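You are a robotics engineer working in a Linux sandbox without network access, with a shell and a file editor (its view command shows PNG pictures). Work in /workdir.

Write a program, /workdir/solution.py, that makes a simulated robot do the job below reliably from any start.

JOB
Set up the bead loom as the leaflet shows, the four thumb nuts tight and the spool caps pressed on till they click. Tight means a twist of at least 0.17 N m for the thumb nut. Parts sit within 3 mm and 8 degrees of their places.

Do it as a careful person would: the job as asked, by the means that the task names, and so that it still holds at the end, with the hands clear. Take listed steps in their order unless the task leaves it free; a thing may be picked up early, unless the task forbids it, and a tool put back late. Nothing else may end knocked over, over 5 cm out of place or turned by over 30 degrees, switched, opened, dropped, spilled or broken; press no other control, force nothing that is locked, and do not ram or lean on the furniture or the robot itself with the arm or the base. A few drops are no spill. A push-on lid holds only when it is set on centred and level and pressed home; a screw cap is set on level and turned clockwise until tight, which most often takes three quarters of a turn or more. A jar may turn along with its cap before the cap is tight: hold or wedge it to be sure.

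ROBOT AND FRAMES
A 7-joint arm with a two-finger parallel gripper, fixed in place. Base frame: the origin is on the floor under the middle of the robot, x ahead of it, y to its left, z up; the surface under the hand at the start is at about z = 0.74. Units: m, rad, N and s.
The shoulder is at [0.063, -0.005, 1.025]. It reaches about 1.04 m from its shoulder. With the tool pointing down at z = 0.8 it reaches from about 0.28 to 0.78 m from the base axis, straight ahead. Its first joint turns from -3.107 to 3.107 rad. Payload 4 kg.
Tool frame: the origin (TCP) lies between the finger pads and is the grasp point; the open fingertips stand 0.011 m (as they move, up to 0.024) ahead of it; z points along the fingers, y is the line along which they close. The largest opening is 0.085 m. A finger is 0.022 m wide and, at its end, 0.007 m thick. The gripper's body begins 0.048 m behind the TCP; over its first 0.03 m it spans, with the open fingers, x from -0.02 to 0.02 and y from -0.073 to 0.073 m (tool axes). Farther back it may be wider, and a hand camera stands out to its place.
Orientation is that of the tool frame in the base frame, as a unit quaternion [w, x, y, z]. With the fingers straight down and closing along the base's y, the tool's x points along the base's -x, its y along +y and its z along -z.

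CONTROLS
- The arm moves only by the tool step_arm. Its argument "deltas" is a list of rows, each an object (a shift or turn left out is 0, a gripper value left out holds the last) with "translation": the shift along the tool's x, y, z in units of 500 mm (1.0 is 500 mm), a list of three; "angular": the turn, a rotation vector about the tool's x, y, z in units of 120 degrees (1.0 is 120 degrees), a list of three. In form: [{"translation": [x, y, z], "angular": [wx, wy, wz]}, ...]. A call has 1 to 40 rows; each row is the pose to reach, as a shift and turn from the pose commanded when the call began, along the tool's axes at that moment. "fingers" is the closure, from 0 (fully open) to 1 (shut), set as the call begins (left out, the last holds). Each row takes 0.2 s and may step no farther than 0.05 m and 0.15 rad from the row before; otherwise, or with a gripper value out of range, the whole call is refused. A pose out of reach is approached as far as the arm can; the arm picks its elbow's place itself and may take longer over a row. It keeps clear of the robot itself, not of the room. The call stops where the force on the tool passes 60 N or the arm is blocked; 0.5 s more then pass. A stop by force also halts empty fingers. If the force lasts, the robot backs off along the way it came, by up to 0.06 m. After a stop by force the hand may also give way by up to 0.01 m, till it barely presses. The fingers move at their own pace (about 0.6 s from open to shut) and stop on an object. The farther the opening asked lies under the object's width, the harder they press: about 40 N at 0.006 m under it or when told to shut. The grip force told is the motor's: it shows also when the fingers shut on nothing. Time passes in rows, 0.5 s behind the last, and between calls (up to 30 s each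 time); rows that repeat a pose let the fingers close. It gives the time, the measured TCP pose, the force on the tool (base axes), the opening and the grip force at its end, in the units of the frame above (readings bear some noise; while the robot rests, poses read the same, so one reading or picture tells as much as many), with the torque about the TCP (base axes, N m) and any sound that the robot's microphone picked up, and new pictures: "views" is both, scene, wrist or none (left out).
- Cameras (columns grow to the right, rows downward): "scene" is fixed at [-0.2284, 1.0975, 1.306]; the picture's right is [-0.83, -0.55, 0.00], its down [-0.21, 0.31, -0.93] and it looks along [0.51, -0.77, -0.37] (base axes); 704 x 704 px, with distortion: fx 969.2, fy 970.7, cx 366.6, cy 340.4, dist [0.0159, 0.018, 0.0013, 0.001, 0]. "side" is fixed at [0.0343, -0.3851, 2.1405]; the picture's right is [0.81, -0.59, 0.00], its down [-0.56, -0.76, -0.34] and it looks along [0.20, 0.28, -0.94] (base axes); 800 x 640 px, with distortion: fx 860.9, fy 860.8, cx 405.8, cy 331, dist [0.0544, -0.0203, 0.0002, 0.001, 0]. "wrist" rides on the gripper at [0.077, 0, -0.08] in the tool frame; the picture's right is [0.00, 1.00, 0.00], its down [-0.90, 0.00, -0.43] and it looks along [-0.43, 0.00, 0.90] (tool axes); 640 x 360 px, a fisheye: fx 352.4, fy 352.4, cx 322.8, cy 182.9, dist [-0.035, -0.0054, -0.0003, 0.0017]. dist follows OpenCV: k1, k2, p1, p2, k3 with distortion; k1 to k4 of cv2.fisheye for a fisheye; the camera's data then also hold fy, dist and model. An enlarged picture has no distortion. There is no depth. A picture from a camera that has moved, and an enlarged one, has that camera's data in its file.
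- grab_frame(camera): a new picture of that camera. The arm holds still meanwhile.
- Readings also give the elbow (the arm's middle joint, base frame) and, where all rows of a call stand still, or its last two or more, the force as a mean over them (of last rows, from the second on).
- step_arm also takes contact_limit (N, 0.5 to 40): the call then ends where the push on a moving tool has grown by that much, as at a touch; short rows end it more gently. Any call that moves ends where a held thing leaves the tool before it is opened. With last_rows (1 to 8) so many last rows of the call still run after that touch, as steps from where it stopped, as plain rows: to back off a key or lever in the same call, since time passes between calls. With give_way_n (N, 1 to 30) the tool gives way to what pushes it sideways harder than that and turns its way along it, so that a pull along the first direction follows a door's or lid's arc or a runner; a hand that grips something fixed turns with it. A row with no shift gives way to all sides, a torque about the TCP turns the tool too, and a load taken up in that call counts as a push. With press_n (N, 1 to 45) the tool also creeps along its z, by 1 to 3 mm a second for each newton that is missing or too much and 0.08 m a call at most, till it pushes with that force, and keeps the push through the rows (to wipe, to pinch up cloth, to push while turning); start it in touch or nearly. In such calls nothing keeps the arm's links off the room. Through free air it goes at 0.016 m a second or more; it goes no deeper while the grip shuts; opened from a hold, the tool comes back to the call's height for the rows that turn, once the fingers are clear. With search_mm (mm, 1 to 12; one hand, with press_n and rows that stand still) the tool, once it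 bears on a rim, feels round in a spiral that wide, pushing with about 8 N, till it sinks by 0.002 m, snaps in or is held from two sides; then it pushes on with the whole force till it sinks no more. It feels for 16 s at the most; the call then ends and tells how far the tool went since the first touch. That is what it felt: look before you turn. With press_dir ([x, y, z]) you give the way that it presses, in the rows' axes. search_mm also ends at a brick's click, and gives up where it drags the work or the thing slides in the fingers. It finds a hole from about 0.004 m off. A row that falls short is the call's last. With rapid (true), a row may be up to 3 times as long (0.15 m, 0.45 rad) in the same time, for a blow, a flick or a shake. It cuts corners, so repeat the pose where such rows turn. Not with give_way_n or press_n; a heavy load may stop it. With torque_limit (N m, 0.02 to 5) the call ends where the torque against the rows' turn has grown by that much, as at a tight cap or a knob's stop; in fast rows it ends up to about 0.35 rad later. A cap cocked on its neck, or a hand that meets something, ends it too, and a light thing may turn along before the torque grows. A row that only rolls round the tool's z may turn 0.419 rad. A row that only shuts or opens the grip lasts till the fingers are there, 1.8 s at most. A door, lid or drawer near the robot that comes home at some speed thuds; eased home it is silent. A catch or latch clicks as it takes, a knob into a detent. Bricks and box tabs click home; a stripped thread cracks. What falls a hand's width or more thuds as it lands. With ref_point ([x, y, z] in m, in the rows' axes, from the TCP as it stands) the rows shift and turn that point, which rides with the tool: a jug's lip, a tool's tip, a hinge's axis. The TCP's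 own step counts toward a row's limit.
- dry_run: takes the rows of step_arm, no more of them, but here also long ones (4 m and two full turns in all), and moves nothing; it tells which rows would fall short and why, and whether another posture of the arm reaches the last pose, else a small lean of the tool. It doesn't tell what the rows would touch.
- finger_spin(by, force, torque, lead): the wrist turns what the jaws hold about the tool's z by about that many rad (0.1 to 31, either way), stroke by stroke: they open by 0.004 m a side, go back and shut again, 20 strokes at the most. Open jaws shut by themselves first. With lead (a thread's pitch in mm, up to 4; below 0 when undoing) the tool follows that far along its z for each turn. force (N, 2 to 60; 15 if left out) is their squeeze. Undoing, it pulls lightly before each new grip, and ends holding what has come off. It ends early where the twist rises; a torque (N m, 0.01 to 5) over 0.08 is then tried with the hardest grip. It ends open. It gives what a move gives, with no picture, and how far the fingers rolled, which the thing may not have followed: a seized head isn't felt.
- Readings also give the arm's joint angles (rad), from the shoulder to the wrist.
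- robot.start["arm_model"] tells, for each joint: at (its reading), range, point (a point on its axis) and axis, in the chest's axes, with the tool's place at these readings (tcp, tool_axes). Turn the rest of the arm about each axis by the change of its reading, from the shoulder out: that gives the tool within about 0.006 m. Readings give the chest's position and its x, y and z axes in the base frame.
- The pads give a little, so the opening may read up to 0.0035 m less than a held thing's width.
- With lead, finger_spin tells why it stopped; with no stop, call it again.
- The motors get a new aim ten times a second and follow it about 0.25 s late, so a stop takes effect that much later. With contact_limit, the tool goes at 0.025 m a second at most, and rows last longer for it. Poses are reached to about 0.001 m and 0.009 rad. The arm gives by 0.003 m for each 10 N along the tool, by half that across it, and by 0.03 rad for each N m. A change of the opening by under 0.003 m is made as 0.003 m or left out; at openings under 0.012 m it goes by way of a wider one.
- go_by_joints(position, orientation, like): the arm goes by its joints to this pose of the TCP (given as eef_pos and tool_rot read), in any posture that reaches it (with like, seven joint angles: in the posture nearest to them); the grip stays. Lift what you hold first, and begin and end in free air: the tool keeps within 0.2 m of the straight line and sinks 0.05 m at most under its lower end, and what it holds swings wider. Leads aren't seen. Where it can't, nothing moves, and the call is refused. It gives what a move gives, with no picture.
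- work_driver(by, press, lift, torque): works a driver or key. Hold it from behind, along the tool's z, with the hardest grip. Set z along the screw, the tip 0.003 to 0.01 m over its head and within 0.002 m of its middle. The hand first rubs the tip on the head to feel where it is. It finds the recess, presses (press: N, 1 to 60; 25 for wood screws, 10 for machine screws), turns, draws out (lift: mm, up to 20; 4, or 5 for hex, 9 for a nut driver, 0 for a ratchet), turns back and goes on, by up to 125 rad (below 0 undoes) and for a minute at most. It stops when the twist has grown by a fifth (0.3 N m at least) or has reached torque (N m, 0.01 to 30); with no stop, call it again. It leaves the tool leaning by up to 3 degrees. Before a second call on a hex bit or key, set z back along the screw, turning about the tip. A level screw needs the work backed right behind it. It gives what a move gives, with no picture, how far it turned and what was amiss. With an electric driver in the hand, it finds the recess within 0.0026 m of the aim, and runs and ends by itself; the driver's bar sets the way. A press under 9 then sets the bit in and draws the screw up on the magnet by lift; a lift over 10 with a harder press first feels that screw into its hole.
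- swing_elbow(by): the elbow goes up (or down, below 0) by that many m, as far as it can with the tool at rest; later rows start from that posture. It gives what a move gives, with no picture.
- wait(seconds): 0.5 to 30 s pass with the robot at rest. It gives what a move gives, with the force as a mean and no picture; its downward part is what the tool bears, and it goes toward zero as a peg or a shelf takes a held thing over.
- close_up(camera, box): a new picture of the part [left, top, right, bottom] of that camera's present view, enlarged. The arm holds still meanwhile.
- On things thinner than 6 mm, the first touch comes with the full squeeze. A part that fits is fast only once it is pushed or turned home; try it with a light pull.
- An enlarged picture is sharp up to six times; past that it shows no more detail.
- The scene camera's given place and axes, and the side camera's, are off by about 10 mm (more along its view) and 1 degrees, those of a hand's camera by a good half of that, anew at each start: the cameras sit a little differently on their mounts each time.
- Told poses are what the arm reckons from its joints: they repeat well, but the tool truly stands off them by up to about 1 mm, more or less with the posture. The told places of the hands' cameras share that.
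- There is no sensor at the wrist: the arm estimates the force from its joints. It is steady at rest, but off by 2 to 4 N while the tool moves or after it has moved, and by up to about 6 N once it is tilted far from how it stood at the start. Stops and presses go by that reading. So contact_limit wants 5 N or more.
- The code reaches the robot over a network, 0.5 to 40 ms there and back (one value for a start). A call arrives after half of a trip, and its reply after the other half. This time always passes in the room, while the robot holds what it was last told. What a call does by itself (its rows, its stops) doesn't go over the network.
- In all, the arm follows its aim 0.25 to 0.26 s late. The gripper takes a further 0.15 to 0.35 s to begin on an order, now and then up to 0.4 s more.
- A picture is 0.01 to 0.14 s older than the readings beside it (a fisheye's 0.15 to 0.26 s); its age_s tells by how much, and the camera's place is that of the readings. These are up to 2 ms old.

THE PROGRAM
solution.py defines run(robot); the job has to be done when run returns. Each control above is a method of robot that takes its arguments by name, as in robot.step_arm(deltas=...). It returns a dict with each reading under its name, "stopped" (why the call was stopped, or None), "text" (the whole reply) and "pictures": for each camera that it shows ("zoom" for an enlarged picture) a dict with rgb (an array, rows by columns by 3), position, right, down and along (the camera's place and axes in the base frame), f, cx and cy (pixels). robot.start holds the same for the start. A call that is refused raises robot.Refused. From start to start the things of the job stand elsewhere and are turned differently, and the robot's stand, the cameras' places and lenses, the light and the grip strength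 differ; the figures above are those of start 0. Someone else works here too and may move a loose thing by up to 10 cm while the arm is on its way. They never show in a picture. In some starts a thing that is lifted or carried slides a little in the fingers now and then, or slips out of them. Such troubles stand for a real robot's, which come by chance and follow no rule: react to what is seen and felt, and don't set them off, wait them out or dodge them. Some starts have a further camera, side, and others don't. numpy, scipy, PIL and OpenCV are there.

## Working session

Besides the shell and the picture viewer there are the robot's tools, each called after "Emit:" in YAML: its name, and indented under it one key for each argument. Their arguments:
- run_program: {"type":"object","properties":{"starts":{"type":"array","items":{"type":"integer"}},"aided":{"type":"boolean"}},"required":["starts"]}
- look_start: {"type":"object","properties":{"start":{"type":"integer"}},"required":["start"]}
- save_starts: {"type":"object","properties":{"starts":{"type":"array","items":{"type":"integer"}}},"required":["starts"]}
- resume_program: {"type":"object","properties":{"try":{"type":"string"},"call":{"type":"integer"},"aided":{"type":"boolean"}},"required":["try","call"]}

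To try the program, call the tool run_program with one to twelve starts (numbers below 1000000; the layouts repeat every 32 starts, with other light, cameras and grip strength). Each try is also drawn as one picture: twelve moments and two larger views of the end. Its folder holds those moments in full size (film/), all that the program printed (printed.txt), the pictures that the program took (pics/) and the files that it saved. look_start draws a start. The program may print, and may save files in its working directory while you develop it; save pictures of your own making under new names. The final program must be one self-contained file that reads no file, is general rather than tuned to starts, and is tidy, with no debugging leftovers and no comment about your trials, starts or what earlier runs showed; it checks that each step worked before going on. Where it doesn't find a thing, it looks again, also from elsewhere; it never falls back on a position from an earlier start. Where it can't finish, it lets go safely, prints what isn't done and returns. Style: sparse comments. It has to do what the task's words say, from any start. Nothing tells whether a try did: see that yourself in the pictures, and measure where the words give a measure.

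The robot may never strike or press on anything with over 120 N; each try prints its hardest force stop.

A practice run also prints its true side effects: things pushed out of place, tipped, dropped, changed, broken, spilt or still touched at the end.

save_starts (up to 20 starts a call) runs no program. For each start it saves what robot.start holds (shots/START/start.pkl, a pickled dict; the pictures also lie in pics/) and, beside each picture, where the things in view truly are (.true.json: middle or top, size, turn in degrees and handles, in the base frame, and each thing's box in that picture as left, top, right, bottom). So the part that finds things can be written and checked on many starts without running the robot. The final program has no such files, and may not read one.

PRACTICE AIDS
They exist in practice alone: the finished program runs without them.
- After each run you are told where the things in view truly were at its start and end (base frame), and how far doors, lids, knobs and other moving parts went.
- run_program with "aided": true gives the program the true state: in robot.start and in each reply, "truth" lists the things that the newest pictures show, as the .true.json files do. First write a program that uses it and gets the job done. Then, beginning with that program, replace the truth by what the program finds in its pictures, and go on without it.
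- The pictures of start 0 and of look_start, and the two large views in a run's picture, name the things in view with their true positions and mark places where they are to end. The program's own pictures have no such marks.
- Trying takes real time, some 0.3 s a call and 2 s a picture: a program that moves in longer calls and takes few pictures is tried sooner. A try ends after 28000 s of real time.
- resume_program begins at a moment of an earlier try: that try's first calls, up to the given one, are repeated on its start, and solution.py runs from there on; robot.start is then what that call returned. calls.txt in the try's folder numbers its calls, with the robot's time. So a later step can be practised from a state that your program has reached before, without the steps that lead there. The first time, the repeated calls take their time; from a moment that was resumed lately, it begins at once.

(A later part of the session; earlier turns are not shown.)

```bash
cd /workdir && cat src/30_view.py src/35_scene.py
```

```text
# ---------------------------------------------------------------- pictures and fitting

PIXEL_SHIFT = -0.5
EDGE_LOGS = np.log(np.arange(256, dtype=np.float32) + 20)
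EDGE_CHANNELS = np.array([[0.33, 0.9, -0.4], [0.34, -0.9, -0.4], [0.33, 0.0, 0.8]], np.float32)
EDGE_FLOOR = 0.02


def told_camera(picture):
    rot = np.array([picture['right'], picture['down'], picture['along']], float).T
    return frame(picture['position'], Rotation.from_matrix(rot).as_matrix())


class View:
    """An enlarged picture of the hand camera. The rig holds the camera's correction, shared by all views."""

    def __init__(self, picture, rig):
        self.rig = rig
        self.told = told_camera(picture)
        self.f = picture['f']
        self.centre = np.array([picture['cx'], picture['cy']])
        self.rgb = picture['rgb']
        self.size = np.array(self.rgb.shape[1::-1])
        self.hand, self.load = None, []
        self.bins = self.ground = None

    @property
    def pose(self):
        return self.told @ self.rig.fix

    @property
    def tool(self):
        return self.pose @ inv(self.rig.eye)

    def project(self, points):
        local = apply(inv(self.pose), points)
        return self.f * local[..., :2] / np.maximum(local[..., 2:], 1e-4) + self.centre + PIXEL_SHIFT

    def inside(self, pixels, margin=0):
        off = np.abs(pixels - (self.size - 1) / 2) - (self.size - 1) / 2 + margin
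        return (off[..., 0] <= 0) & (off[..., 1] <= 0)

    def plane(self, grid, z):
        """The homography from a grid's (column, row) at that height to pixels."""
        lens = np.array([[self.f, 0, self.centre[0] + PIXEL_SHIFT], [0, self.f, self.centre[1] + PIXEL_SHIFT], [0, 0, 1]])
        return lens @ inv(self.pose)[:3] @ np.array([[0, CELL, grid[0]], [CELL, 0, grid[1]], [0, 0, z], [0, 0, 1]])

    def features(self, pixels, blur):
        """Blurred lightness and hue at the pixels."""
        box = np.array(cv2.boundingRect(pixels.reshape(-1, 2).astype(np.float32)))
        low = np.clip(box[:2] - 3 * blur, 0, self.size - 2).astype(int)
        high = np.clip(box[:2] + box[2:] + 3 * blur + 1, low + 2, self.size).astype(int)
        logs = cv2.LUT(self.rgb[low[1]:high[1], low[0]:high[0]], EDGE_LOGS)
        return sample(cv2.GaussianBlur(logs, (0, 0), blur), pixels - low) @ EDGE_CHANNELS

    def cover(self, shape, pose, ground, grow=0.0):
        for hull in shape.hulls:
            points = apply(pose, hull + grow * np.sign(hull - hull.mean(0)))
            points = points[apply(inv(self.pose), points)[:, 2] > 4 * MM]
            if len(points) > 2:
                cv2.fillConvexPoly(self.ground, cv2.convexHull(self.project(points).round().astype(np.int32)), ground)

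    def hidden(self, points, others):
        eye = self.pose[:3, 3]
        hidden, sights = np.zeros(len(points), bool), unit(points[::4] - eye)
        carried = [(shape, self.tool @ pose) for shape, pose in [(self.hand, np.eye(4))] + self.load]
        for shape, pose in list(others) + carried:
            if (norm(np.cross(sights, pose[:3, 3] - eye)) < shape.radius + MM).any():
                back = inv(pose)
                hidden |= shape.hides(apply(back, eye), apply(back, points), 0.8 * MM)
        return hidden


def sample(image, pixels):
    pixels = np.asarray(pixels, np.float32)
    flat = pixels.reshape(-1, 2)
    width = 1024
    padded = np.zeros(((len(flat) // width + 1) * width, 2), np.float32)
    padded[:len(flat)] = flat
    values = cv2.remap(image, padded.reshape(-1, width, 2), None, cv2.INTER_LINEAR, borderMode=cv2.BORDER_REPLICATE)
    return values.reshape(len(padded), -1)[:len(flat)].reshape(pixels.shape[:-1] + image.shape[2:])


def match_edges(view, shape, pose, reach, others=()):
    """For each edge sample in sight, how far off (m) the picture's nearest clear edge lies."""
    camera = view.pose
    local, tangents, weights, numbers = shape.outline(apply(inv(pose), camera[:3, 3]))
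    points = apply(pose, local)
    pixels = view.project(points)
    keep = np.flatnonzero(view.inside(pixels, 4))
    keep = keep[~view.hidden(points[keep], others)]
    if len(keep) < 6:
        return None
    points, pixels = points[keep], pixels[keep]
    along = view.project(points + 1e-4 * tangents[keep] @ pose[:3, :3].T) - pixels
    seen = apply(inv(camera), points)
    scale = view.f / seen[:, 2]
    weights = weights[keep] * np.minimum(1, 1.3 * norm(along) / (1e-4 * scale))
    along = unit(along)
    normals = along[:, ::-1] * [1, -1]
    reach_px = max(reach * np.median(scale), 1.2)
    pitch = max(0.7, reach_px / 5)
    least = 1.0 if view.f < 1500 else 1.5
    blur = min((b for b in (1.0, 1.5, 2.5, 4.0, 7.0) if b >= least), key=lambda b: abs(b - 0.8 * pitch))
    steps = np.arange(-11, 12) * pitch
    probe = pixels[:, None] + steps[None, :, None] * normals[:, None]
    left, right = view.features(np.array([probe + s * 1.2 * blur * along[:, None] for s in (-1, 1)]), blur)
    values = left + right
    slope = norm(values[:, 2:] - values[:, :-2]) * blur / (4 * pitch)
    slope = np.maximum(slope - 0.3 * norm(left - right)[:, 1:-1], 0)
    middle = slope[:, 1:-1]
    peaks = (middle >= slope[:, :-2]) & (middle > slope[:, 2:])
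    clear = middle ** 2 / (middle ** 2 + EDGE_FLOOR ** 2)
    merit = peaks * clear * middle ** 0.3 * np.exp(-0.5 * (steps[2:-2] / reach_px) ** 2)
    best, rows = merit.argmax(1), np.arange(len(keep))
    a, b, c = (slope[rows, best + k] for k in range(3))
    offsets = steps[best + 2] + pitch * np.clip(0.5 * (a - c) / np.minimum(a - 2 * b + c, -1e-9), -1, 1)
    pull = np.c_[normals, -(normals * seen[:, :2]).sum(1) / seen[:, 2]]
    return dict(points=points, seen=seen, pull=pull, offsets=offsets / scale, weights=weights, numbers=numbers[keep],
                clear=(peaks * clear)[rows, best], pixel=1 / np.median(scale), pixels=pixels, normals=normals)


def pose_rows(match, view, pose):
    pull = match['pull'] @ view.pose[:3, :3].T
    return np.c_[pull, np.cross(match['points'] - pose[:3, 3], pull)]


def trust(match, reach):
    width = max(0.5 * reach, 0.6 * match['pixel'])
    fits = 1 / (1 + (match['offsets'] / width) ** 2) ** 2
    return match['weights'] * match['clear'] * fits / (3 * width) ** 2


def looseness(shift, rot, axes=np.eye(3)):
    """Weights of a prior, from its spreads along and about the given axes."""
    weights = np.zeros((6, 6))
    weights[:3, :3] = axes @ np.diag(1 / np.broadcast_to(shift, 3) ** 2) @ axes.T
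    weights[3:, 3:] = axes @ np.diag(1 / np.broadcast_to(rot, 3) ** 2) @ axes.T
    return weights


def fit(shape, pose, views, reaches, prior, others=(), anchor=None):
    """Moves the pose till the shape's edges lie on those of the pictures."""
    anchor = pose if anchor is None else anchor
    for reach in reaches:
        normal, pushed = prior.copy(), prior @ twist_between(pose, anchor)
        for view in views:
            match = match_edges(view, shape, pose, reach * MM, others)
            if match is not None:
                rows = pose_rows(match, view, pose)
                weighted = rows.T * trust(match, reach * MM)
                normal += weighted @ rows
                pushed += weighted @ match['offsets']
        pose = nudged(pose, np.linalg.solve(normal, pushed))
    return pose


def edge_support(shape, pose, views, others=(), within=0.35 * MM):
    """The share of the edges in sight that the pictures bear out, and their length."""
    found = total = 0.0
    for view in views:
        match = match_edges(view, shape, pose, 1.5 * within, others)
        if match is not None:
            width = max(within, 0.9 * match['pixel'])
            found += (match['weights'] * match['clear'] * np.exp(-0.5 * (match['offsets'] / width) ** 2)).sum()
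            total += match['weights'].sum()
    return found / max(total, 1e-9), total * shape.step * MM


def calibrate(shape, pose, views, reaches, prior):
    """Fits the pose of a large thing and the camera's correction together."""
    rig, anchor = views[0].rig, pose
    for reach in reaches:
        normal = np.zeros((12, 12))
        normal[:6, :6], normal[6:, 6:] = prior, looseness(8 * MM, 0.8 * DEG)
        pushed = normal @ np.r_[twist_between(pose, anchor), twist_between(rig.fix, np.eye(4))]
        for view in views:
            match = match_edges(view, shape, pose, reach * MM)
            if match is None:
                continue
            camera_rows = -np.c_[match['pull'], np.cross(match['seen'], match['pull'])]
            rows = np.c_[pose_rows(match, view, pose), camera_rows]
            weighted = rows.T * trust(match, reach * MM)
            own, push = weighted @ rows, weighted @ match['offsets']
            # Each view may be off a little by itself, as the arm's own reckoning is.
            gain = own[:, 6:] @ np.linalg.inv(own[6:, 6:] + looseness(0.25 * MM, 0.0005))
            normal += own - gain @ own[6:]
            pushed += push - gain @ push[6:]
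        step = np.linalg.solve(normal, pushed)
        pose, rig.fix = nudged(pose, step[:6]), rig.fix @ frame(step[6:9], turn(step[9:]))
    return pose


# ---------------------------------------------------------------- finding the things

TABLE = 0.74
CELL, CORNER, CELLS = 2 * MM, np.array([0.1, -0.8]), (500, 800)
BIN_LOW, BIN_STEP, BIN_COUNT = np.array([-2.3, -1.2, -0.8]), np.array([0.1, 0.02, 0.03]), (33, 115, 76)
UNSEEN, PLAIN, RIM, BED = range(4)


def evidence_table():
    """For each ground and colour bin: how much the bin speaks for each colour against that ground (-1 to 1)."""
    bins = np.indices(BIN_COUNT).reshape(3, -1).T * BIN_STEP + BIN_LOW
    fits = np.zeros((len(bins), len(COLOURS)), np.float32)
    for k, modes in enumerate(TINTS.values()):
        for mode in modes:
            fits[:, k] = np.maximum(fits[:, k], np.exp(-0.5 * norm((bins - mode[:3]) / mode[3:]) ** 2))
    table = np.zeros((4, *fits.shape), np.float32)
    for ground, colour in ((PLAIN, 'plain'), (RIM, 'walnut'), (BED, 'wood')):
        behind = np.maximum(fits[:, 0], fits[:, COLOURS.index(colour)])
        table[ground, :, :-1] = np.log((fits[:, :-1] + 0.03) / (behind[:, None] + 0.05)) / 3
        table[ground, :, 0] = 2 * behind ** 0.25 - 1
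    return table


def tones(rgb):
    logs = np.log(rgb.astype(np.float32) + 12)
    return logs @ np.array([[1 / 3, 1, 0], [1 / 3, -1, 1], [1 / 3, 0, -1]], np.float32)


def commonest_tone(views):
    pixels = np.vstack([tones(cv2.resize(view.rgb, (64, 64), interpolation=cv2.INTER_AREA)).reshape(-1, 3) for view in views])
    pixels = pixels[pixels[:, 0] > np.median(pixels[:, 0]) - 0.5]
    counts, *ticks = np.histogram2d(pixels[:, 1], pixels[:, 2], 160, [[-0.4, 0.4]] * 2)
    peak = np.unravel_index(ndimage.gaussian_filter(counts, 2).argmax(), counts.shape)
    hue = np.array([ticks[0][peak[0]], ticks[1][peak[1]]])
    return np.median(pixels[norm(pixels[:, 1:] - hue) < 0.02], 0).astype(np.float32)


def cells_of(points):
    cells = np.rint((points[..., :2] - CORNER) / CELL).astype(np.intp)
    return np.clip(cells[..., 0], 0, CELLS[0] - 1), np.clip(cells[..., 1], 0, CELLS[1] - 1)


def stamp(image, points, value):
    """Raises the map to the value within the points' outline."""
    corners = cv2.convexHull(np.rint((points[:, 1::-1] - CORNER[::-1]) / CELL * 16).astype(np.int32))
    mask = cv2.fillConvexPoly(np.zeros(CELLS, np.uint8), corners, 1, cv2.LINE_8, 4) > 0
    image[mask] = np.maximum(image[mask], value[mask] if np.ndim(value) else value)


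def overhead(views, z, image_of):
    """The mean over the views of something in their pixels, as a map at that height."""
    sums = np.zeros((*CELLS, 2), np.float32)
    for view in views:
        seen = (view.ground > 0).astype(np.float32)
        sums += cv2.warpPerspective(cv2.merge([image_of(view) * seen, seen]), view.plane(CORNER, TABLE + z * MM),
                                    CELLS[::-1], flags=cv2.INTER_LINEAR | cv2.WARP_INVERSE_MAP)
    return sums[..., 0] / np.maximum(sums[..., 1], 1)


def search_map(image, boxes, yaws):
    """For each cell, the best match of a pattern of weighted boxes (mm) over the yaws, and that yaw."""
    half = int(np.hypot(np.abs(boxes)[:, :2].max(), np.abs(boxes)[:, 2:4].max()) * MM / CELL) + 1
    offsets = (np.indices((2 * half + 1,) * 2).T.swapaxes(0, 1) - half) * CELL / MM
    best, best_yaw = np.full(CELLS, -np.inf, np.float32), np.zeros(CELLS)
    for yaw in yaws:
        x, y = np.moveaxis(offsets @ turn(EZ * yaw)[:2, :2], -1, 0)
        pattern = np.zeros(x.shape, np.float32)
        for x0, x1, y0, y1, weight in boxes:
            pattern[(x >= x0) & (x <= x1) & (y >= y0) & (y <= y1)] = weight
        match = cv2.filter2D(image, -1, pattern / pattern.clip(0).sum(), borderType=cv2.BORDER_CONSTANT)
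        best_yaw[match > best] = yaw
        best = np.maximum(best, match)
    return best, best_yaw


def peaks(match, yaws, count, apart, least):
    found, match = [], match.copy()
    while len(found) < count and match.max() > least:
        row, column = np.unravel_index(match.argmax(), CELLS)
        found.append((frame([*(CORNER + CELL * np.array([row, column])), TABLE], turn(EZ * yaws[row, column])), match.max()))
        cv2.circle(match, (int(column), int(row)), int(apart / CELL), -9.0, -1)
    return found


def about(x, y):
    return -x / 2, x / 2, -y / 2, y / 2


class Kind:
    """A sort of part: how its colour shows in maps (height, length, width), the attitudes that it can rest in,
    and the turns (in half turns) that keep its rough outline."""

    def __init__(self, name, shape, count, colour, prints, attitudes, flips=()):
        self.name, self.shape, self.count, self.prints = name, shape, count, prints
        self.colour = COLOURS.index(colour)
        self.attitudes = [turn(np.array([x, y, 0]) * DEG) for x, y in attitudes]
        self.flips = [np.eye(4)] + [frame(rot=turn(flip * np.pi)) for flip in flips]
        self.turned = not shape.boxes


UP, OVER, FLAT, ASIDE = (0, 0), (180, 0), (90, 0), (0, 90)
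CHEEK = Kind('cheek', cheek_shape(), 4, 'walnut', [(40, 52, 18), (14, 60, 52)], [UP, FLAT, ASIDE], [EX, EY, EZ])
ROLLER = Kind('roller', roller_shape(), 2, 'wood', [(16, 80, 22)], [ASIDE])
BRIDGE = Kind('bridge', bridge_shape(), 2, 'wood', [(14, 122, 18)], [UP, FLAT], [EX])
NUT = Kind('thumb nut', nut_shape(), 4, 'brass', [(15, 22, 22)], [UP, OVER, (0, 64), (0, -64), ASIDE, (0, -90)])
BLACK_SPOOL = Kind('black spool', spool_shape('black'), 1, 'black', [(17, 26, 26)], [UP, ASIDE])
WHITE_SPOOL = Kind('white spool', spool_shape('pale'), 1, 'wood', [(37, 24, 24), (15, 36, 36)], [UP, ASIDE])
CAP = Kind('spool cap', cap_shape(), 2, 'yellow', [(13, 14, 14)], [UP, ASIDE], [EX * k / 4 for k in range(1, 8)])
TEAL_TIN = Kind('teal tin', tin_shape('teal'), 1, 'teal', [(26, 32, 32)], [UP, ASIDE], [EX])
RED_TIN = Kind('red tin', tin_shape('red'), 1, 'red', [(26, 32, 32)], [UP, ASIDE], [EX])
LARGE_KINDS, SMALL_KINDS = [CHEEK, ROLLER, BRIDGE, TEAL_TIN, RED_TIN], [NUT, BLACK_SPOOL, WHITE_SPOOL, CAP]
KINDS = LARGE_KINDS + SMALL_KINDS
< truncated lines 308-331 >
...e leaflet, the loose and the fitted parts."""

    def __init__(self, views):
        self.evidence, self.random = evidence_table(), np.random.default_rng(1)
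        self.tone = commonest_tone(views)
        self.grounds = np.full(CELLS, PLAIN, np.uint8)
        self.floor, self.cloth, self.clutter = np.zeros((3, *CELLS), np.float32)
        self.bed = self.leaflet = None
        self.front, self.mats, self.loose, self.fitted = 0.0, [], [], []

    @property
    def things(self):
        return self.loose + [Thing(kind, self.bed @ pose) for kind, pose in self.fitted]

    def solids(self, near=None, without=None):
        things = [thing for thing in self.things if thing is not without and (near is None or norm(thing.place - near) < 0.2)]
        return [(thing.shape, thing.pose) for thing in things] + [(BED_SHAPE, self.bed)] * (self.bed is not None)

    def on_bed(self, place):
        return bool((np.abs(apply(inv(self.bed), place)) < BED_SHAPE.high + 5 * MM)[:2].all())

    def read(self, views, explained=()):
        """Sorts each view's pixels into colour bins and marks the ground that lies behind them."""
        for view in views:
            if view.bins is None:
                rgb = cv2.GaussianBlur(view.rgb, (0, 0), 0.8)
                tone = tones(rgb) - self.tone
                tone[rgb.min(-1) > 243] = (0.9, 0, 0)
                bins = np.rint((tone - BIN_LOW) / BIN_STEP).astype(np.int32)
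                view.bins = np.ravel_multi_index(np.moveaxis(bins, -1, 0), BIN_COUNT, mode='clip').astype(np.int32)
            view.ground = cv2.warpPerspective(self.grounds, view.plane(CORNER, TABLE + 4 * MM), tuple(view.size), flags=cv2.INTER_NEAREST)
            if self.bed is not None:
                view.cover(BED_SHAPE, self.bed, BED, 2 * MM)
            if self.leaflet is not None:
                view.cover(LEAFLET_SHAPE, self.leaflet, UNSEEN)
            view.cover(view.hand, view.tool, UNSEEN, 2.5 * MM)
            for thing in explained:
                view.cover(thing.shape, thing.pose, UNSEEN, 1.0 * MM)

    def colour_map(self, views, z, colour):
        return overhead(views, z, lambda view: self.evidence[view.ground, view.bins, colour])

    def find_table(self, views):
        self.grounds[:] = PLAIN
        self.read(views)
        plain = self.colour_map(views, 0, COLOURS.index('plain')) > 0.3
        row = 20 + int(np.argmax(np.convolve(plain[:, 150:-150].mean(1), np.repeat([1, -1], 10), 'same')[20:200]))
        gain = np.cumsum(plain[row + 4:row + 20].mean(0) - 0.5)
        first, last = np.argmin(gain[:CELLS[1] // 2]), CELLS[1] // 2 + np.argmax(gain[CELLS[1] // 2:])
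        self.front = CORNER[0] + row * CELL
        self.grounds[:] = UNSEEN
        self.grounds[row + 1:, first + 3:last - 3] = PLAIN

    def find_bed(self, views):
        """The bed's rough pose, perhaps half a turn off."""
        self.bed = None
        self.read(views)
        wood = self.colour_map(views, BED_TOP, COLOURS.index('wood'))
        pattern = [(*about(370, 180), -1), (*about(340, 150), 1)]
        found = peaks(*search_map(wood, pattern, np.arange(0, np.pi, 4 * DEG)), 1, 0.1, 0.15)
        return found[0][0] if found else None

    def settle_bed(self, pose, views):
        """Calibrates the camera on the bed and tells its two long sides apart."""
        marks = apply(pose, BED_SHAPE.patches[:, :3])
        views = [view for view in views if view.inside(view.project(marks)).mean() > 0.15]
        self.read(views)
        outlines = [copy.copy(view) for view in views]
        for view in outlines:
            wood = (self.evidence[PLAIN, view.bins, COLOURS.index('wood')] > 0.1).astype(np.uint8)
            view.rgb = cv2.merge([cv2.medianBlur(60 + 100 * wood, 9)] * 3)
        pose = calibrate(bed_board(6.0, 0.0).done(), pose, outlines, [30, 30, 20, 20, 14, 14, 10, 10, 7, 7, 5, 3], ON_TABLE)
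        pose = calibrate(BED_SHAPE, pose, views, [3, 3, 2, 2, 1.5], ON_TABLE)
        pose = max((pose, pose @ frame(rot=turn(EZ * np.pi))), key=lambda p: edge_support(BED_SHAPE, p, views)[0])
        self.bed = calibrate(BED_SHAPE, frame([*pose[:2, 3], TABLE], pose[:3, :3]), views, [1.5, 1, 1, 0.6, 0.6, 0.4, 0.4], ON_TABLE)
        return edge_support(BED_SHAPE, self.bed, views)[0] > 0.45

    def follow_bed(self, poses, views, reaches):
        """Fits the bed, with what is on it, from each of the poses. True if the best fit convinces."""
        found = []
        for pose in poses:
            others = [(kind.shape, pose @ seat) for kind, seat in self.fitted] + [(thing.shape, thing.pose) for thing in self.loose]
            pose = fit(BED_SHAPE, pose, views, reaches, looseness([8 * MM, 8 * MM, MM], [0.002, 0.002, 0.05]), others)
            found.append((edge_support(BED_SHAPE, pose, views, others)[0], pose))
        support, pose = max(found, key=lambda pair: pair[0])
        if support > 0.45:
            self.bed = pose
        return support > 0.45

    def find_leaflet(self, views):
        self.leaflet = None
        self.read(views)
        light = overhead(views, 2, lambda view: np.clip(tones(view.rgb)[..., 0] - self.tone[0], -0.2, 0.4))
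        light[:int((self.front + 0.15 - CORNER[0]) / CELL)] = 0
        y = LEAFLET_WIDTH / 2
        pattern = [(-10, 10, -y - 14, y + 14, -0.85), (1, 10, -y, y, 1)]
        for pose, _ in peaks(*search_map(light, pattern, np.arange(-30, 31, 1.5) * DEG), 1, 0.1, 0.1):
            pose = pose @ frame(2 * MM * EZ, turn(EY * LEAFLET_LEAN))
            prior = looseness([0.02, 0.03, MM], [0.002, 0.05, 0.05], turn(EZ * np.arctan2(pose[1, 0], pose[0, 0])))
            self.leaflet = fit(LEAFLET_SHAPE, pose, views, [20, 20, 14, 10, 7, 4, 2, 1], prior)

    def find_mats(self, views):
        self.mats = []
        self.floor[:] = 0
        self.grounds[self.grounds == RIM] = PLAIN
        self.read(views)
        rims = np.maximum(self.colour_map(views, 7, COLOURS.index('walnut')), -0.5) + 0.5
        for width in MAT_WIDTHS:
            pattern = [(*about(MAT_LENGTH + 1, width + 1), 1), (*about(MAT_LENGTH - 10, width - 10), 0)]
            shape = mat_shape(width)
            for pose, _ in peaks(*search_map(rims, pattern, np.arange(0, np.pi, 2 * DEG)), 2, 0.2, 0.3):
                pose = fit(shape, pose, views, [4, 3, 2, 1], ON_TABLE, [(BED_SHAPE, self.bed)])
                self.mats.append((edge_support(shape, pose, views)[0], shape, pose))
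        self.mats.sort(key=lambda mat: -mat[0])
        self.mats = [(shape, pose) for k, (support, shape, pose) in enumerate(self.mats)
                     if support > 0.3 and all(norm(pose[:3, 3] - better[2][:3, 3]) > 0.15 for better in self.mats[:k])]
        for shape, pose in self.mats:
            stamp(self.floor, apply(pose, shape.hulls[0]), MAT_TOP * MM)
        inside = self.floor > 0
        rim = ndimage.binary_dilation(inside, iterations=2) & ~ndimage.binary_erosion(inside, iterations=5)
        self.grounds[rim & (self.grounds == PLAIN)] = RIM

    def find_clutter(self, views):
        """Heights for the cloth and for whatever else the models don't explain."""
        self.read(views, self.things)
        cloth = ndimage.binary_opening(self.colour_map(views, 6, COLOURS.index('cloth')) > 0.1, iterations=2)
        self.cloth = np.minimum(0.5 * CELL * ndimage.distance_transform_edt(ndimage.binary_closing(cloth, iterations=3)), 35 * MM)
        odd = ndimage.binary_opening(self.colour_map(views, 10, 0) < -0.3, np.ones((2, 2))) & (self.cloth == 0)
        self.clutter = np.maximum(self.cloth, odd * (self.floor + 6 * MM))

    def bearing(self):
        """The heights that parts rest on."""
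        heights = self.floor.copy()
        stamp(heights, apply(self.bed, BED_SHAPE.hulls[0]), BED_TOP * MM)
        return heights

    def colour_merit(self, patches, rots, places, views):
        """For many poses, the area (m^2) of the patches whose colours the pictures bear out."""
        points = patches[:, :3] @ rots.swapaxes(1, 2) + places[:, None]
        colours, merit = patches[:, 7].astype(int), np.zeros(len(rots))
        for view in views:
            facing = (unit(view.pose[:3, 3] - places)[:, None] @ rots)[:, 0] @ patches[:, 3:6].T
            which, patch = np.nonzero(facing > 0)
            pixels = view.project(points[which, patch])
            u, v = np.clip(pixels + 0.5, 0, view.size - 1).astype(np.intp).T
            evidence = self.evidence[view.ground[v, u], view.bins[v, u], colours[patch]] * view.inside(pixels)
            merit += np.bincount(which, evidence * facing[which, patch] * patches[patch, 6], len(rots))
        return merit / len(views)

    def best_pose(self, shape, rots, places, views, bearing):
        if bearing is not None:
            rims = shape.rims @ rots.swapaxes(1, 2) + places[:, None] * [1, 1, 0]
            places[:, 2] = TABLE + (bearing[cells_of(rims)] - rims[..., 2]).max(1)
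        merits = self.colour_merit(shape.patches, rots, places, views)
        return merits.max(), frame(places[merits.argmax()], rots[merits.argmax()])

    def guesses(self, kind, near, views):
        """For each attitude, the best pose by colour: level, and also leaning where the ground is uneven."""
        shape, bearing = kind.shape, self.bearing()
        shifts = np.array([(x, y, 0) for x in (-5, 0, 5) for y in (-5, 0, 5)]) * MM
        for attitude in kind.attitudes:
            yaws = [0] if kind.turned and abs(attitude[2, 2]) > 0.99 else np.arange(0, np.pi, 15 * DEG)
            rots = np.repeat([turn(EZ * yaw) @ attitude for yaw in yaws], len(shifts), 0)
            merit, pose = self.best_pose(shape, rots, near + np.tile(shifts, (len(yaws), 1)), views, bearing)
            for lean in (0, min(14 * DEG, 5 * MM / shape.radius)):
                under = cells_of(apply(pose, shape.rims) + 0.6 * shifts[:, None])
                if merit < -0.1 * shape.radius ** 2 or (lean and not np.ptp(bearing[under] + self.cloth[under])):
                    break
                for scatter in (1.0, 1.0, 0.8, 0.6, 0.5, 0.4, 0.3, 0.2) if lean else (1.0, 0.6, 0.4):
                    noise = self.random.normal(size=(40, 6)) * scatter * (np.arange(40) > 0)[:, None]
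                    rots = Rotation.from_rotvec(noise[:, 3:] * [lean, lean, 6 * DEG]).as_matrix() @ pose[:3, :3]
                    floor = None if lean and scatter < 0.7 else bearing
                    merit, pose = self.best_pose(shape, rots, pose[:3, 3] + noise[:, :3] * 2.5 * MM, views, floor)
                yield merit, pose, not lean

    def weighed(self, kind, pose, views, others):
        thing = Thing(kind, pose)
        thing.support, length = edge_support(kind.shape, pose, views, others)
        thing.colours = self.colour_merit(kind.shape.face, pose[None, :3, :3], pose[None, :3, 3], views)[0]
        thing.merit = thing.colours + 6 * MM * (thing.support - 0.4) * length / len(views)
        return thing

    def refined(self, kind, pose, level, views, others):
        prior = looseness([4 * MM, 4 * MM, 0.5 * MM], [0.005, 0.005, 0.2]) if level else looseness(3 * MM, 0.2)
        rough = fit(kind.shape, pose, views, [3, 2.5, 2, 1.5], prior, others)
        for flip in kind.flips:
            yield self.weighed(kind, fit(kind.shape, rough @ flip, views, [1.5, 1, 0.7, 0.5], prior, others, pose @ flip), views, others)

    def recognise(self, kind, near, views, others, hint=None):
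        """The thing of that kind that best explains the pictures near a place, or None."""
        views = views_of(near, views)
        if not views:
            return None
        guesses = list(self.guesses(kind, near, views))
        least = 0.6 * max([0.0] + [merit for merit, _, _ in guesses])
        starts = [(pose, level) for merit, pose, level in guesses if merit > least] + [(hint, False)] * (hint is not None)
        return best_of(thing for pose, level in starts for thing in self.refined(kind, pose, level, views, others))

    def confirm(self, kind, poses, views, others):
        """The thing of that kind that clearly lies at one of the poses, or None."""
        views = views_of(poses[0][:3, 3], views)
        poses = [fit(kind.shape, pose, views, [2, 1.5, 1, 0.7, 0.5, 0.4], looseness(2 * MM, 0.05), others) for pose in poses]
        things = [self.weighed(kind, pose, views, others) for pose in poses if views]
        return max((thing for thing in things if thing.support > 0.5), key=lambda thing: thing.support, default=None)

    def missing(self, kind):
        return kind.count - sum(thing.kind is kind for thing in self.things)

    def seeds(self, kind, views, count):
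        for z, length, width in kind.prints:
            colours = overhead(views, z, lambda view: self.evidence[view.ground, view.bins, kind.colour].clip(0))
            pattern = [(*about(length + 12, width + 12), -0.4), (*about(length, width), 1)]
            matches = search_map(colours, pattern, np.arange(0, np.pi, np.pi if length == width else 12 * DEG))
            for seed, match in peaks(*matches, count, min(kind.shape.radius + 5 * MM, 35 * MM), max(0.02, 0.2 * matches[0].max())):
                yield seed[:3, 3] + min(z, 20) * MM * EZ

    def candidates(self, kind, views, without=None):
        for near in self.seeds(kind, views, self.missing(kind) + 1):
            thing = self.recognise(kind, near, views, self.solids(near, without))
            if thing:
                yield thing

    def find_parts(self, views):
        """Takes the best explanations first, till each kind has its number."""
        for kinds in (LARGE_KINDS, LARGE_KINDS, SMALL_KINDS, SMALL_KINDS, KINDS):
            kinds = [kind for kind in kinds if self.missing(kind)]
            if kinds:
                self.read(views, self.things)
                candidates = [thing for kind in kinds for thing in self.candidates(kind, views)]
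                for thing in sorted(candidates, key=lambda thing: -thing.merit):
                    if self.missing(thing.kind) and not any(overlap(thing, other) for other in self.things):
                        self.loose.append(thing)


def views_of(place, views, most=6):
    views = [view for view in views if view.inside(view.project(place), 8)]
    views = [view for view in views if not view.hidden(place[None], []).any()]
    return sorted(views, key=lambda view: norm(view.pose[:3, 3] - place) / view.f)[:most]


def plausible(thing):
    colours = thing.colours / thing.shape.radius ** 2
    return (thing.support > 0.4 and colours > 0.08) or (thing.support > 0.55 and colours > -0.1)


def best_of(things):
    thing = max(things, key=lambda thing: thing.merit, default=None)
    return thing if thing and plausible(thing) else None


def overlap(a, b):
    if norm(a.place - b.place) > a.shape.radius + b.shape.radius:
        return False
    for one, other in ((a, b), (b, a)):
        inner = apply(inv(other.pose) @ one.pose, 0.8 * one.shape.patches[:, :3])
        if other.shape.holds(inner).mean() > 0.08:
            return True
    return False
```

```bash
cd /workdir && cat src/40_arm.py src/50_space.py
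```

```text
# ---------------------------------------------------------------- the arm

ROW_SHIFT, ROW_TURN, ROW_ROLL = 0.046, 0.14, 0.4
FULL_OPENING = 0.085


def pointing(yaw, pitch=0.0):
    """The tool points down, its camera toward yaw; a positive pitch lifts the camera."""
    return turn(EZ * yaw) @ np.diag([1.0, -1.0, -1.0]) @ turn(EY * pitch)


class Kinematics:
    def __init__(self, start):
        model = start['arm_model']
        chest = frame(start['chest position'], np.array(start['chest axes'], float).T)
        self.zero = np.array(model['at'], float)
        self.limits = np.array(model['range'], float) + [0.008, -0.008]
        self.points = apply(chest, model['point'])
        self.axes = unit(np.array(model['axis'], float) @ chest[:3, :3].T)
        self.home = tool_pose(start)
        self.shoulder = np.r_[self.points[0, :2], self.points[1, 2]]
        self.upper, self.fore = norm(self.points[3] - self.points[1]), norm(self.points[5] - self.points[3])
        self.hand = norm(self.home[:3, 3] - self.points[5])

    def forward(self, joints):
        rot, shift, points, axes = np.eye(3), np.zeros(3), [], []
        for point, axis, change in zip(self.points, self.axes, joints - self.zero):
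            points.append(rot @ point + shift)
            axes.append(rot @ axis)
            rot = rot @ turn(axis * change)
            shift = points[-1] - rot @ point
        return frame(shift, rot) @ self.home, np.array(points), np.array(axes)

    def follow(self, joints, goal, rounds=3):
        """The joints after the least change that brings the tool to the goal, and what is left to go."""
        for _ in range(rounds):
            pose, points, axes = self.forward(joints)
            left = np.r_[goal[:3, 3] - pose[:3, 3], 0.3 * cv2.Rodrigues(goal[:3, :3] @ pose[:3, :3].T)[0][:, 0]]
            if norm(left) < 3e-4:
                break
            jacobian = np.c_[np.cross(axes, pose[:3, 3] - points), 0.3 * axes].T
            for _ in range(2):
                change = jacobian.T @ np.linalg.solve(jacobian @ jacobian.T + 1e-4 * np.eye(6), left)
                free = (joints + change > self.limits[:, 0]) & (joints + change < self.limits[:, 1])
                if free.all():
                    break
                jacobian = jacobian * free
            joints = np.clip(joints + change / max(1, np.abs(change).max() / 0.3), *self.limits.T)
        return joints, norm(left)

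    def trace(self, joints, poses):
        """The joints at the end of a path, or None where the arm can't follow it."""
        for pose in poses:
            joints, left = self.follow(joints, pose, 6)
            if left > 2e-3:
                return None
        return joints

    def postures(self, poses):
        """Rough joints with the elbow straight up, and how far (rad) they stay from their ends."""
        x, z = poses[..., :3, 0], poses[..., :3, 2]
        wrist = poses[..., :3, 3] - self.hand * z - self.shoulder
        azimuth, level = np.arctan2(wrist[..., 1], wrist[..., 0]), norm(wrist[..., :2])
        cosine = (norm(wrist) ** 2 - self.upper ** 2 - self.fore ** 2) / (2 * self.upper * self.fore)
        bend = np.arccos(np.clip(cosine, -1, 1))
        rise = np.arctan2(wrist[..., 2], level) - np.arctan2(self.upper * np.sin(bend), self.fore + self.upper * np.cos(bend))
        out = np.stack([np.cos(azimuth), np.sin(azimuth), 0 * azimuth], -1)
        fore = out * np.cos(rise)[..., None] + EZ * np.sin(rise)[..., None]
        left = np.cross(EZ, out)
        under = np.cross(left, fore)
        roll = np.arctan2((z * left).sum(-1), (z * under).sum(-1))
        flex = np.arccos(np.clip((z * fore).sum(-1), -1, 1))
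        flipped = np.abs(roll) > 2.0
        roll, flex = np.where(flipped, wrap(roll + np.pi), roll), np.where(flipped, -flex, flex)
        hinge = left * np.cos(roll)[..., None] - under * np.sin(roll)[..., None]
        spin = np.arctan2((x * hinge).sum(-1), (x * np.cross(z, hinge)).sum(-1))
        joints = np.stack([azimuth, np.pi / 2 - rise - bend, 0 * bend, bend, -roll, flex, spin], -1)
        room = np.minimum(joints - self.limits[:, 0], self.limits[:, 1] - joints) - 0.03
        room[..., 3] = np.minimum(3 * (self.limits[3, 1] - bend), 0.6 * (bend - 0.3))
        return joints, np.minimum(room.min(-1), 5 * (level - 0.17))

    def coordinates(self, pose):
        """Radius, azimuth, height, lean (two) and yaw: paths straight in these suit the arm."""
        off = pose[:2, 3] - self.shoulder[:2]
        azimuth = np.arctan2(off[1], off[0])
        rot = turn(-EZ * azimuth) @ pose[:3, :3]
        lean = swing(-EZ, rot[:, 2])
        x = lean.T @ rot[:, 0]
        return np.array([norm(off), azimuth, pose[2, 3], *turn_of(lean)[:2], np.arctan2(x[1], x[0])])

    def pose_at(self, coordinates):
        radius, azimuth, z, lean_x, lean_y, yaw = coordinates
        about = turn(EZ * azimuth)
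        return frame(about[:, 0] * radius + [*self.shoulder[:2], z], about @ turn([lean_x, lean_y, 0]) @ pointing(yaw))

    def rows_between(self, a, b, share=1.0):
        sweep = np.abs(b - a)
        turning = abs(b[1] + b[5] - a[1] - a[5])
        count = max(1, int(max(norm([sweep[0], sweep[2], sweep[1] * min(a[0], b[0])]) / ROW_SHIFT, turning / ROW_TURN) / share))
        while True:
            poses = [self.pose_at(a + (b - a) * k / count) for k in range(count + 1)]
            steps = np.array([twist_between(u, v) for u, v in zip(poses, poses[1:])])
            excess = max(norm(steps[:, :3]).max() / ROW_SHIFT, norm(steps[:, 3:]).max() / ROW_TURN) / share
            if excess <= 1:
                return poses[1:]
            count = int(np.ceil(count * excess))


def tool_pose(reading):
    w, x, y, z = reading['tool_rot']
    return frame(reading['eef_pos'], Rotation.from_quat([x, y, z, w]).as_matrix())


def yaw_of(pose):
    return np.arctan2(pose[1, 0], pose[0, 0])


def row_of(shift, rot):
    return dict(translation=(np.asarray(shift) / 0.5).tolist(), angular=(np.asarray(rot) / (120 * DEG)).tolist())


def closure(opening):
    return float(np.clip(1 - opening / FULL_OPENING, 0, 1))


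def straight(start, goal, step=ROW_SHIFT):
    twist = twist_between(start, goal)
    count = max(1, int(np.ceil(max(norm(twist[:3]) / step, norm(twist[3:]) / ROW_TURN))))
    return [nudged(start, twist * k / count) for k in range(1, count + 1)]


class Arm:
    """Moves the tool and takes pictures. eye is the camera's true pose in the tool frame."""

    def __init__(self, robot):
        self.robot = robot
        self.reading = robot.start
        self.kinematics = Kinematics(robot.start)
        self.aim = self.tool
        self.lens = robot.start['pictures']['wrist']
        self.mounts = [inv(self.tool) @ told_camera(self.lens)]
        self.fix = np.eye(4)
        self.still, self.clicks = True, 0

    @property
    def tool(self):
        return tool_pose(self.reading)

    @property
    def joints(self):
        return np.array(self.reading['joint angles'], float)

    @property
    def opening(self):
        return self.reading['opening']

    @property
    def force(self):
        return np.array(self.reading['contact_force'], float)

    @property
    def eye(self):
        mean = np.mean(self.mounts, 0)
        u, _, v = np.linalg.svd(mean[:3, :3])
        return frame(mean[:3, 3], u @ v) @ self.fix

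    def call(self, name, **arguments):
        self.reading = getattr(self.robot, name)(**arguments)
        self.aim, self.still = self.tool, False
        self.clicks += 'click' in self.reading['text']
        return self.reading

    def follow(self, poses, settle=0, **options):
        """Runs the tool through the poses. True if it got to the last one."""
        poses = list(poses) + [poses[-1]] * settle
        while poses:
            back = inv(self.aim)
            steps = [back @ pose for pose in poses[:40]]
            count = next((k for k, s in enumerate(steps) if np.trace(s[:3, :3]) < -0.7 or norm(s[:3, 3]) > 0.48), len(steps))
            reply = self.call('step_arm', deltas=[row_of(s[:3, 3], turn_of(s[:3, :3])) for s in steps[:count]], **options)
            left = twist_between(self.tool, poses[count - 1])
            if reply['stopped'] or norm(left[:3]) > 5 * MM or norm(left[3:]) > 0.035 or 'out of reach' in reply['text']:
                return False
            self.aim, poses = poses[count - 1], poses[count:]
        self.still = settle > 1
        return True

    def line(self, goal, step=ROW_SHIFT, settle=0, **options):
        return self.follow(straight(self.aim, goal, step), settle, **options)

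    def roll(self, by, sink=0.0, **options):
        """Rolls the tool quickly about its axis, clockwise as it looks. Tells how far it got."""
        count, start = int(abs(by) / ROW_ROLL) + 1, self.tool
        shares = np.arange(1, count + 1) / count
        self.call('step_arm', deltas=[row_of(share * sink * EZ, share * by * EZ) for share in shares], **options)
        return by / 2 + wrap(yaw_of(inv(start) @ self.tool) - by / 2)

    def ends(self, goal):
        """The coordinates of here and of the goal, such that the last joint stays within its range between them."""
        ends = [self.kinematics.coordinates(pose) for pose in (self.aim, goal)]
        for end, spin in zip(ends, (self.joints[6], self.kinematics.postures(goal)[0][6])):
            end[5] = spin + wrap(end[5] - spin)
        return ends

    def rest(self):
        if not self.still:
            self.follow([self.aim], 2)
        self.aim = self.tool

    def place_exactly(self, goal, within=0.3 * MM):
        for _ in range(3):
            self.rest()
            left = twist_between(self.tool, goal)
            if norm(left[:3]) < within and norm(left[3:]) < 0.007:
                return
            self.line(goal, 0.02, settle=2)

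    def set_opening(self, opening):
        self.follow([self.aim], 2, fingers=closure(opening))

    def pixels_of(self, points, tool=None):
        """Where points fall in the hand camera's fisheye picture."""
        local = apply(inv((self.tool if tool is None else tool) @ self.eye), points)
        theta = np.arctan2(norm(local[..., :2]), local[..., 2])
        bent = theta * (1 + sum(k * theta ** (2 * n + 2) for n, k in enumerate(self.lens['dist'][:4])))
        return unit(local[..., :2]) * (self.lens['f'] * bent)[..., None] + [self.lens['cx'], self.lens['cy']]

    def look(self, points, load=()):
        """An enlarged picture that holds the points, as far as they are in view."""
        self.rest()
        size = np.array(self.lens['rgb'].shape[1::-1])
        pixels = np.clip(self.pixels_of(points), 0, size)
        half = np.minimum(np.maximum(np.ptp(pixels, axis=0) / 2, 45), size / 2)
        middle = np.clip((pixels.min(0) + pixels.max(0)) / 2, half, size - half)
        box = np.clip(np.r_[middle - half, middle + half], 0, np.tile(size, 2))
        return self.close_up(box.round().tolist(), load)

    def close_up(self, box, load=()):
        picture = self.robot.close_up(camera='wrist', box=box)['pictures']['zoom']
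        view = View(picture, self)
        view.hand, view.load = hand_shape(self.opening), list(load)
        if len(self.mounts) < 16:
            self.mounts.append(inv(self.tool) @ view.told)
        return view

    def viewpoint(self, target, distance, yaw, slant):
        """The tool pose from which the camera, on the yaw side, sees the target that far off the vertical."""
        sight = self.eye[:3, :3] @ unit(np.array([0, -0.12, 1.0]))
        rot = pointing(yaw, np.arctan2(-sight[0], sight[2]) - slant)
        return frame(target - rot @ (sight * distance + self.eye[:3, 3]), rot)


# ---------------------------------------------------------------- room for the hand

LEVELS = np.r_[0:14, 14:60:2, 60:124:4, 124:340:12] * MM


def hand_points(opening):
    """Points of the hand and wrist in the tool frame, each with the room that it needs."""
    gap, tip = opening / 2 / MM, finger_tip(opening) / MM
    knuckle = 64 + 0.24 * gap
    halves = [((-11, -5.5, 0, 5.5, 11), (gap, gap + 7), tip - np.array([0, 5, 11, 18, 26]), [1.2]),
              ((-7.5, 0, 7.5), [gap + 13.5], tip - np.array([6, 12, 20, 30]), [1.2]),
              ((-14, 0, 14), (gap + 6, gap + 19), (tip - 37, tip - 48), [3]),
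              ((-14, 0, 14), (gap + 26, gap + 33), (tip - 42, tip - 55), [3]),
              ((-19, 19), (6, gap / 2 + 11, gap + 16), (tip - 42, tip - 55), [3]),
              ((-11, 11), (knuckle - 14, knuckle), (tip - 60, tip - 75, -72, -94), [5]),
              ((-20, 20), (7, 24, 42), (-48, -65, -82, -100), [6]),
              ((69.5, 81.5, 93.5), [12], (-86, -101, -116), [7]),
              ((40, 55), [10], (-110, -125), [8]),
              ((-54, -38), (5, 16), (-83, -101, -119), [7]),
              ((55, 76), (11, 28, 44), (-141, -165), [9])]
    points = np.array([point for half in halves for point in itertools.product(*half)], float)
    rings = [(r * np.cos(a), r * np.sin(a), z, 12) for a in np.arange(8) * np.pi / 4
             for r, z in zip([37] * 6 + [50] * 2, (-102, -125, -150, -180, -215, -250, -285, -330))]
    return np.vstack([points, points * [1, -1, 1, 1], rings]) * MM


class Space:
    """For each height, how far each cell lies from the nearest thing that stands higher."""

    def __init__(self, scene, without=None):
        heights = np.maximum(scene.floor, scene.clutter)
        for shape, pose in scene.solids(without=without):
            for hull in shape.hulls:
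                points = apply(pose, hull)
                stamp(heights, points, points[:, 2].max() - TABLE)
        if scene.leaflet is not None:
            board, normal = apply(scene.leaflet, LEAFLET_SHAPE.hulls[0]), scene.leaflet[:3, 0]
            cells = np.moveaxis(np.indices(CELLS), 0, -1) * CELL + CORNER
            slope = ((cells - scene.leaflet[:2, 3]) @ normal[:2] + 4 * MM) / -normal[2]
            top = board[:, 2].max() - TABLE + 10 * MM
            stamp(heights, np.vstack([board, board + 0.15 * normal]), np.minimum(slope + 2 * MM, top))
        self.gaps = np.zeros((len(LEVELS), *CELLS), np.uint8)
        for gaps, level in zip(self.gaps, LEVELS):
            free = (heights <= level + 0.2 * MM).astype(np.uint8)
            gaps[:] = np.minimum(cv2.distanceTransform(free, cv2.DIST_L2, 5), 63) * 4

    def gap(self, points):
        level = np.searchsorted(LEVELS, points[..., 2] - TABLE, 'right') - 1
        return self.gaps[(level.clip(0), *cells_of(points))] * (level >= 0) * (CELL / 4)

    def room(self, tools, points, under=0.0):
        """For each tool pose, the least room to spare beside the points, were they that much lower."""
        places = points[:, :3] @ tools[:, :3, :3].swapaxes(1, 2) + tools[:, None, :3, 3]
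        places[..., 2] -= points[:, 3] + np.reshape(under, (-1, 1))
        return (self.gap(places) - points[:, 3]).min(1)
```

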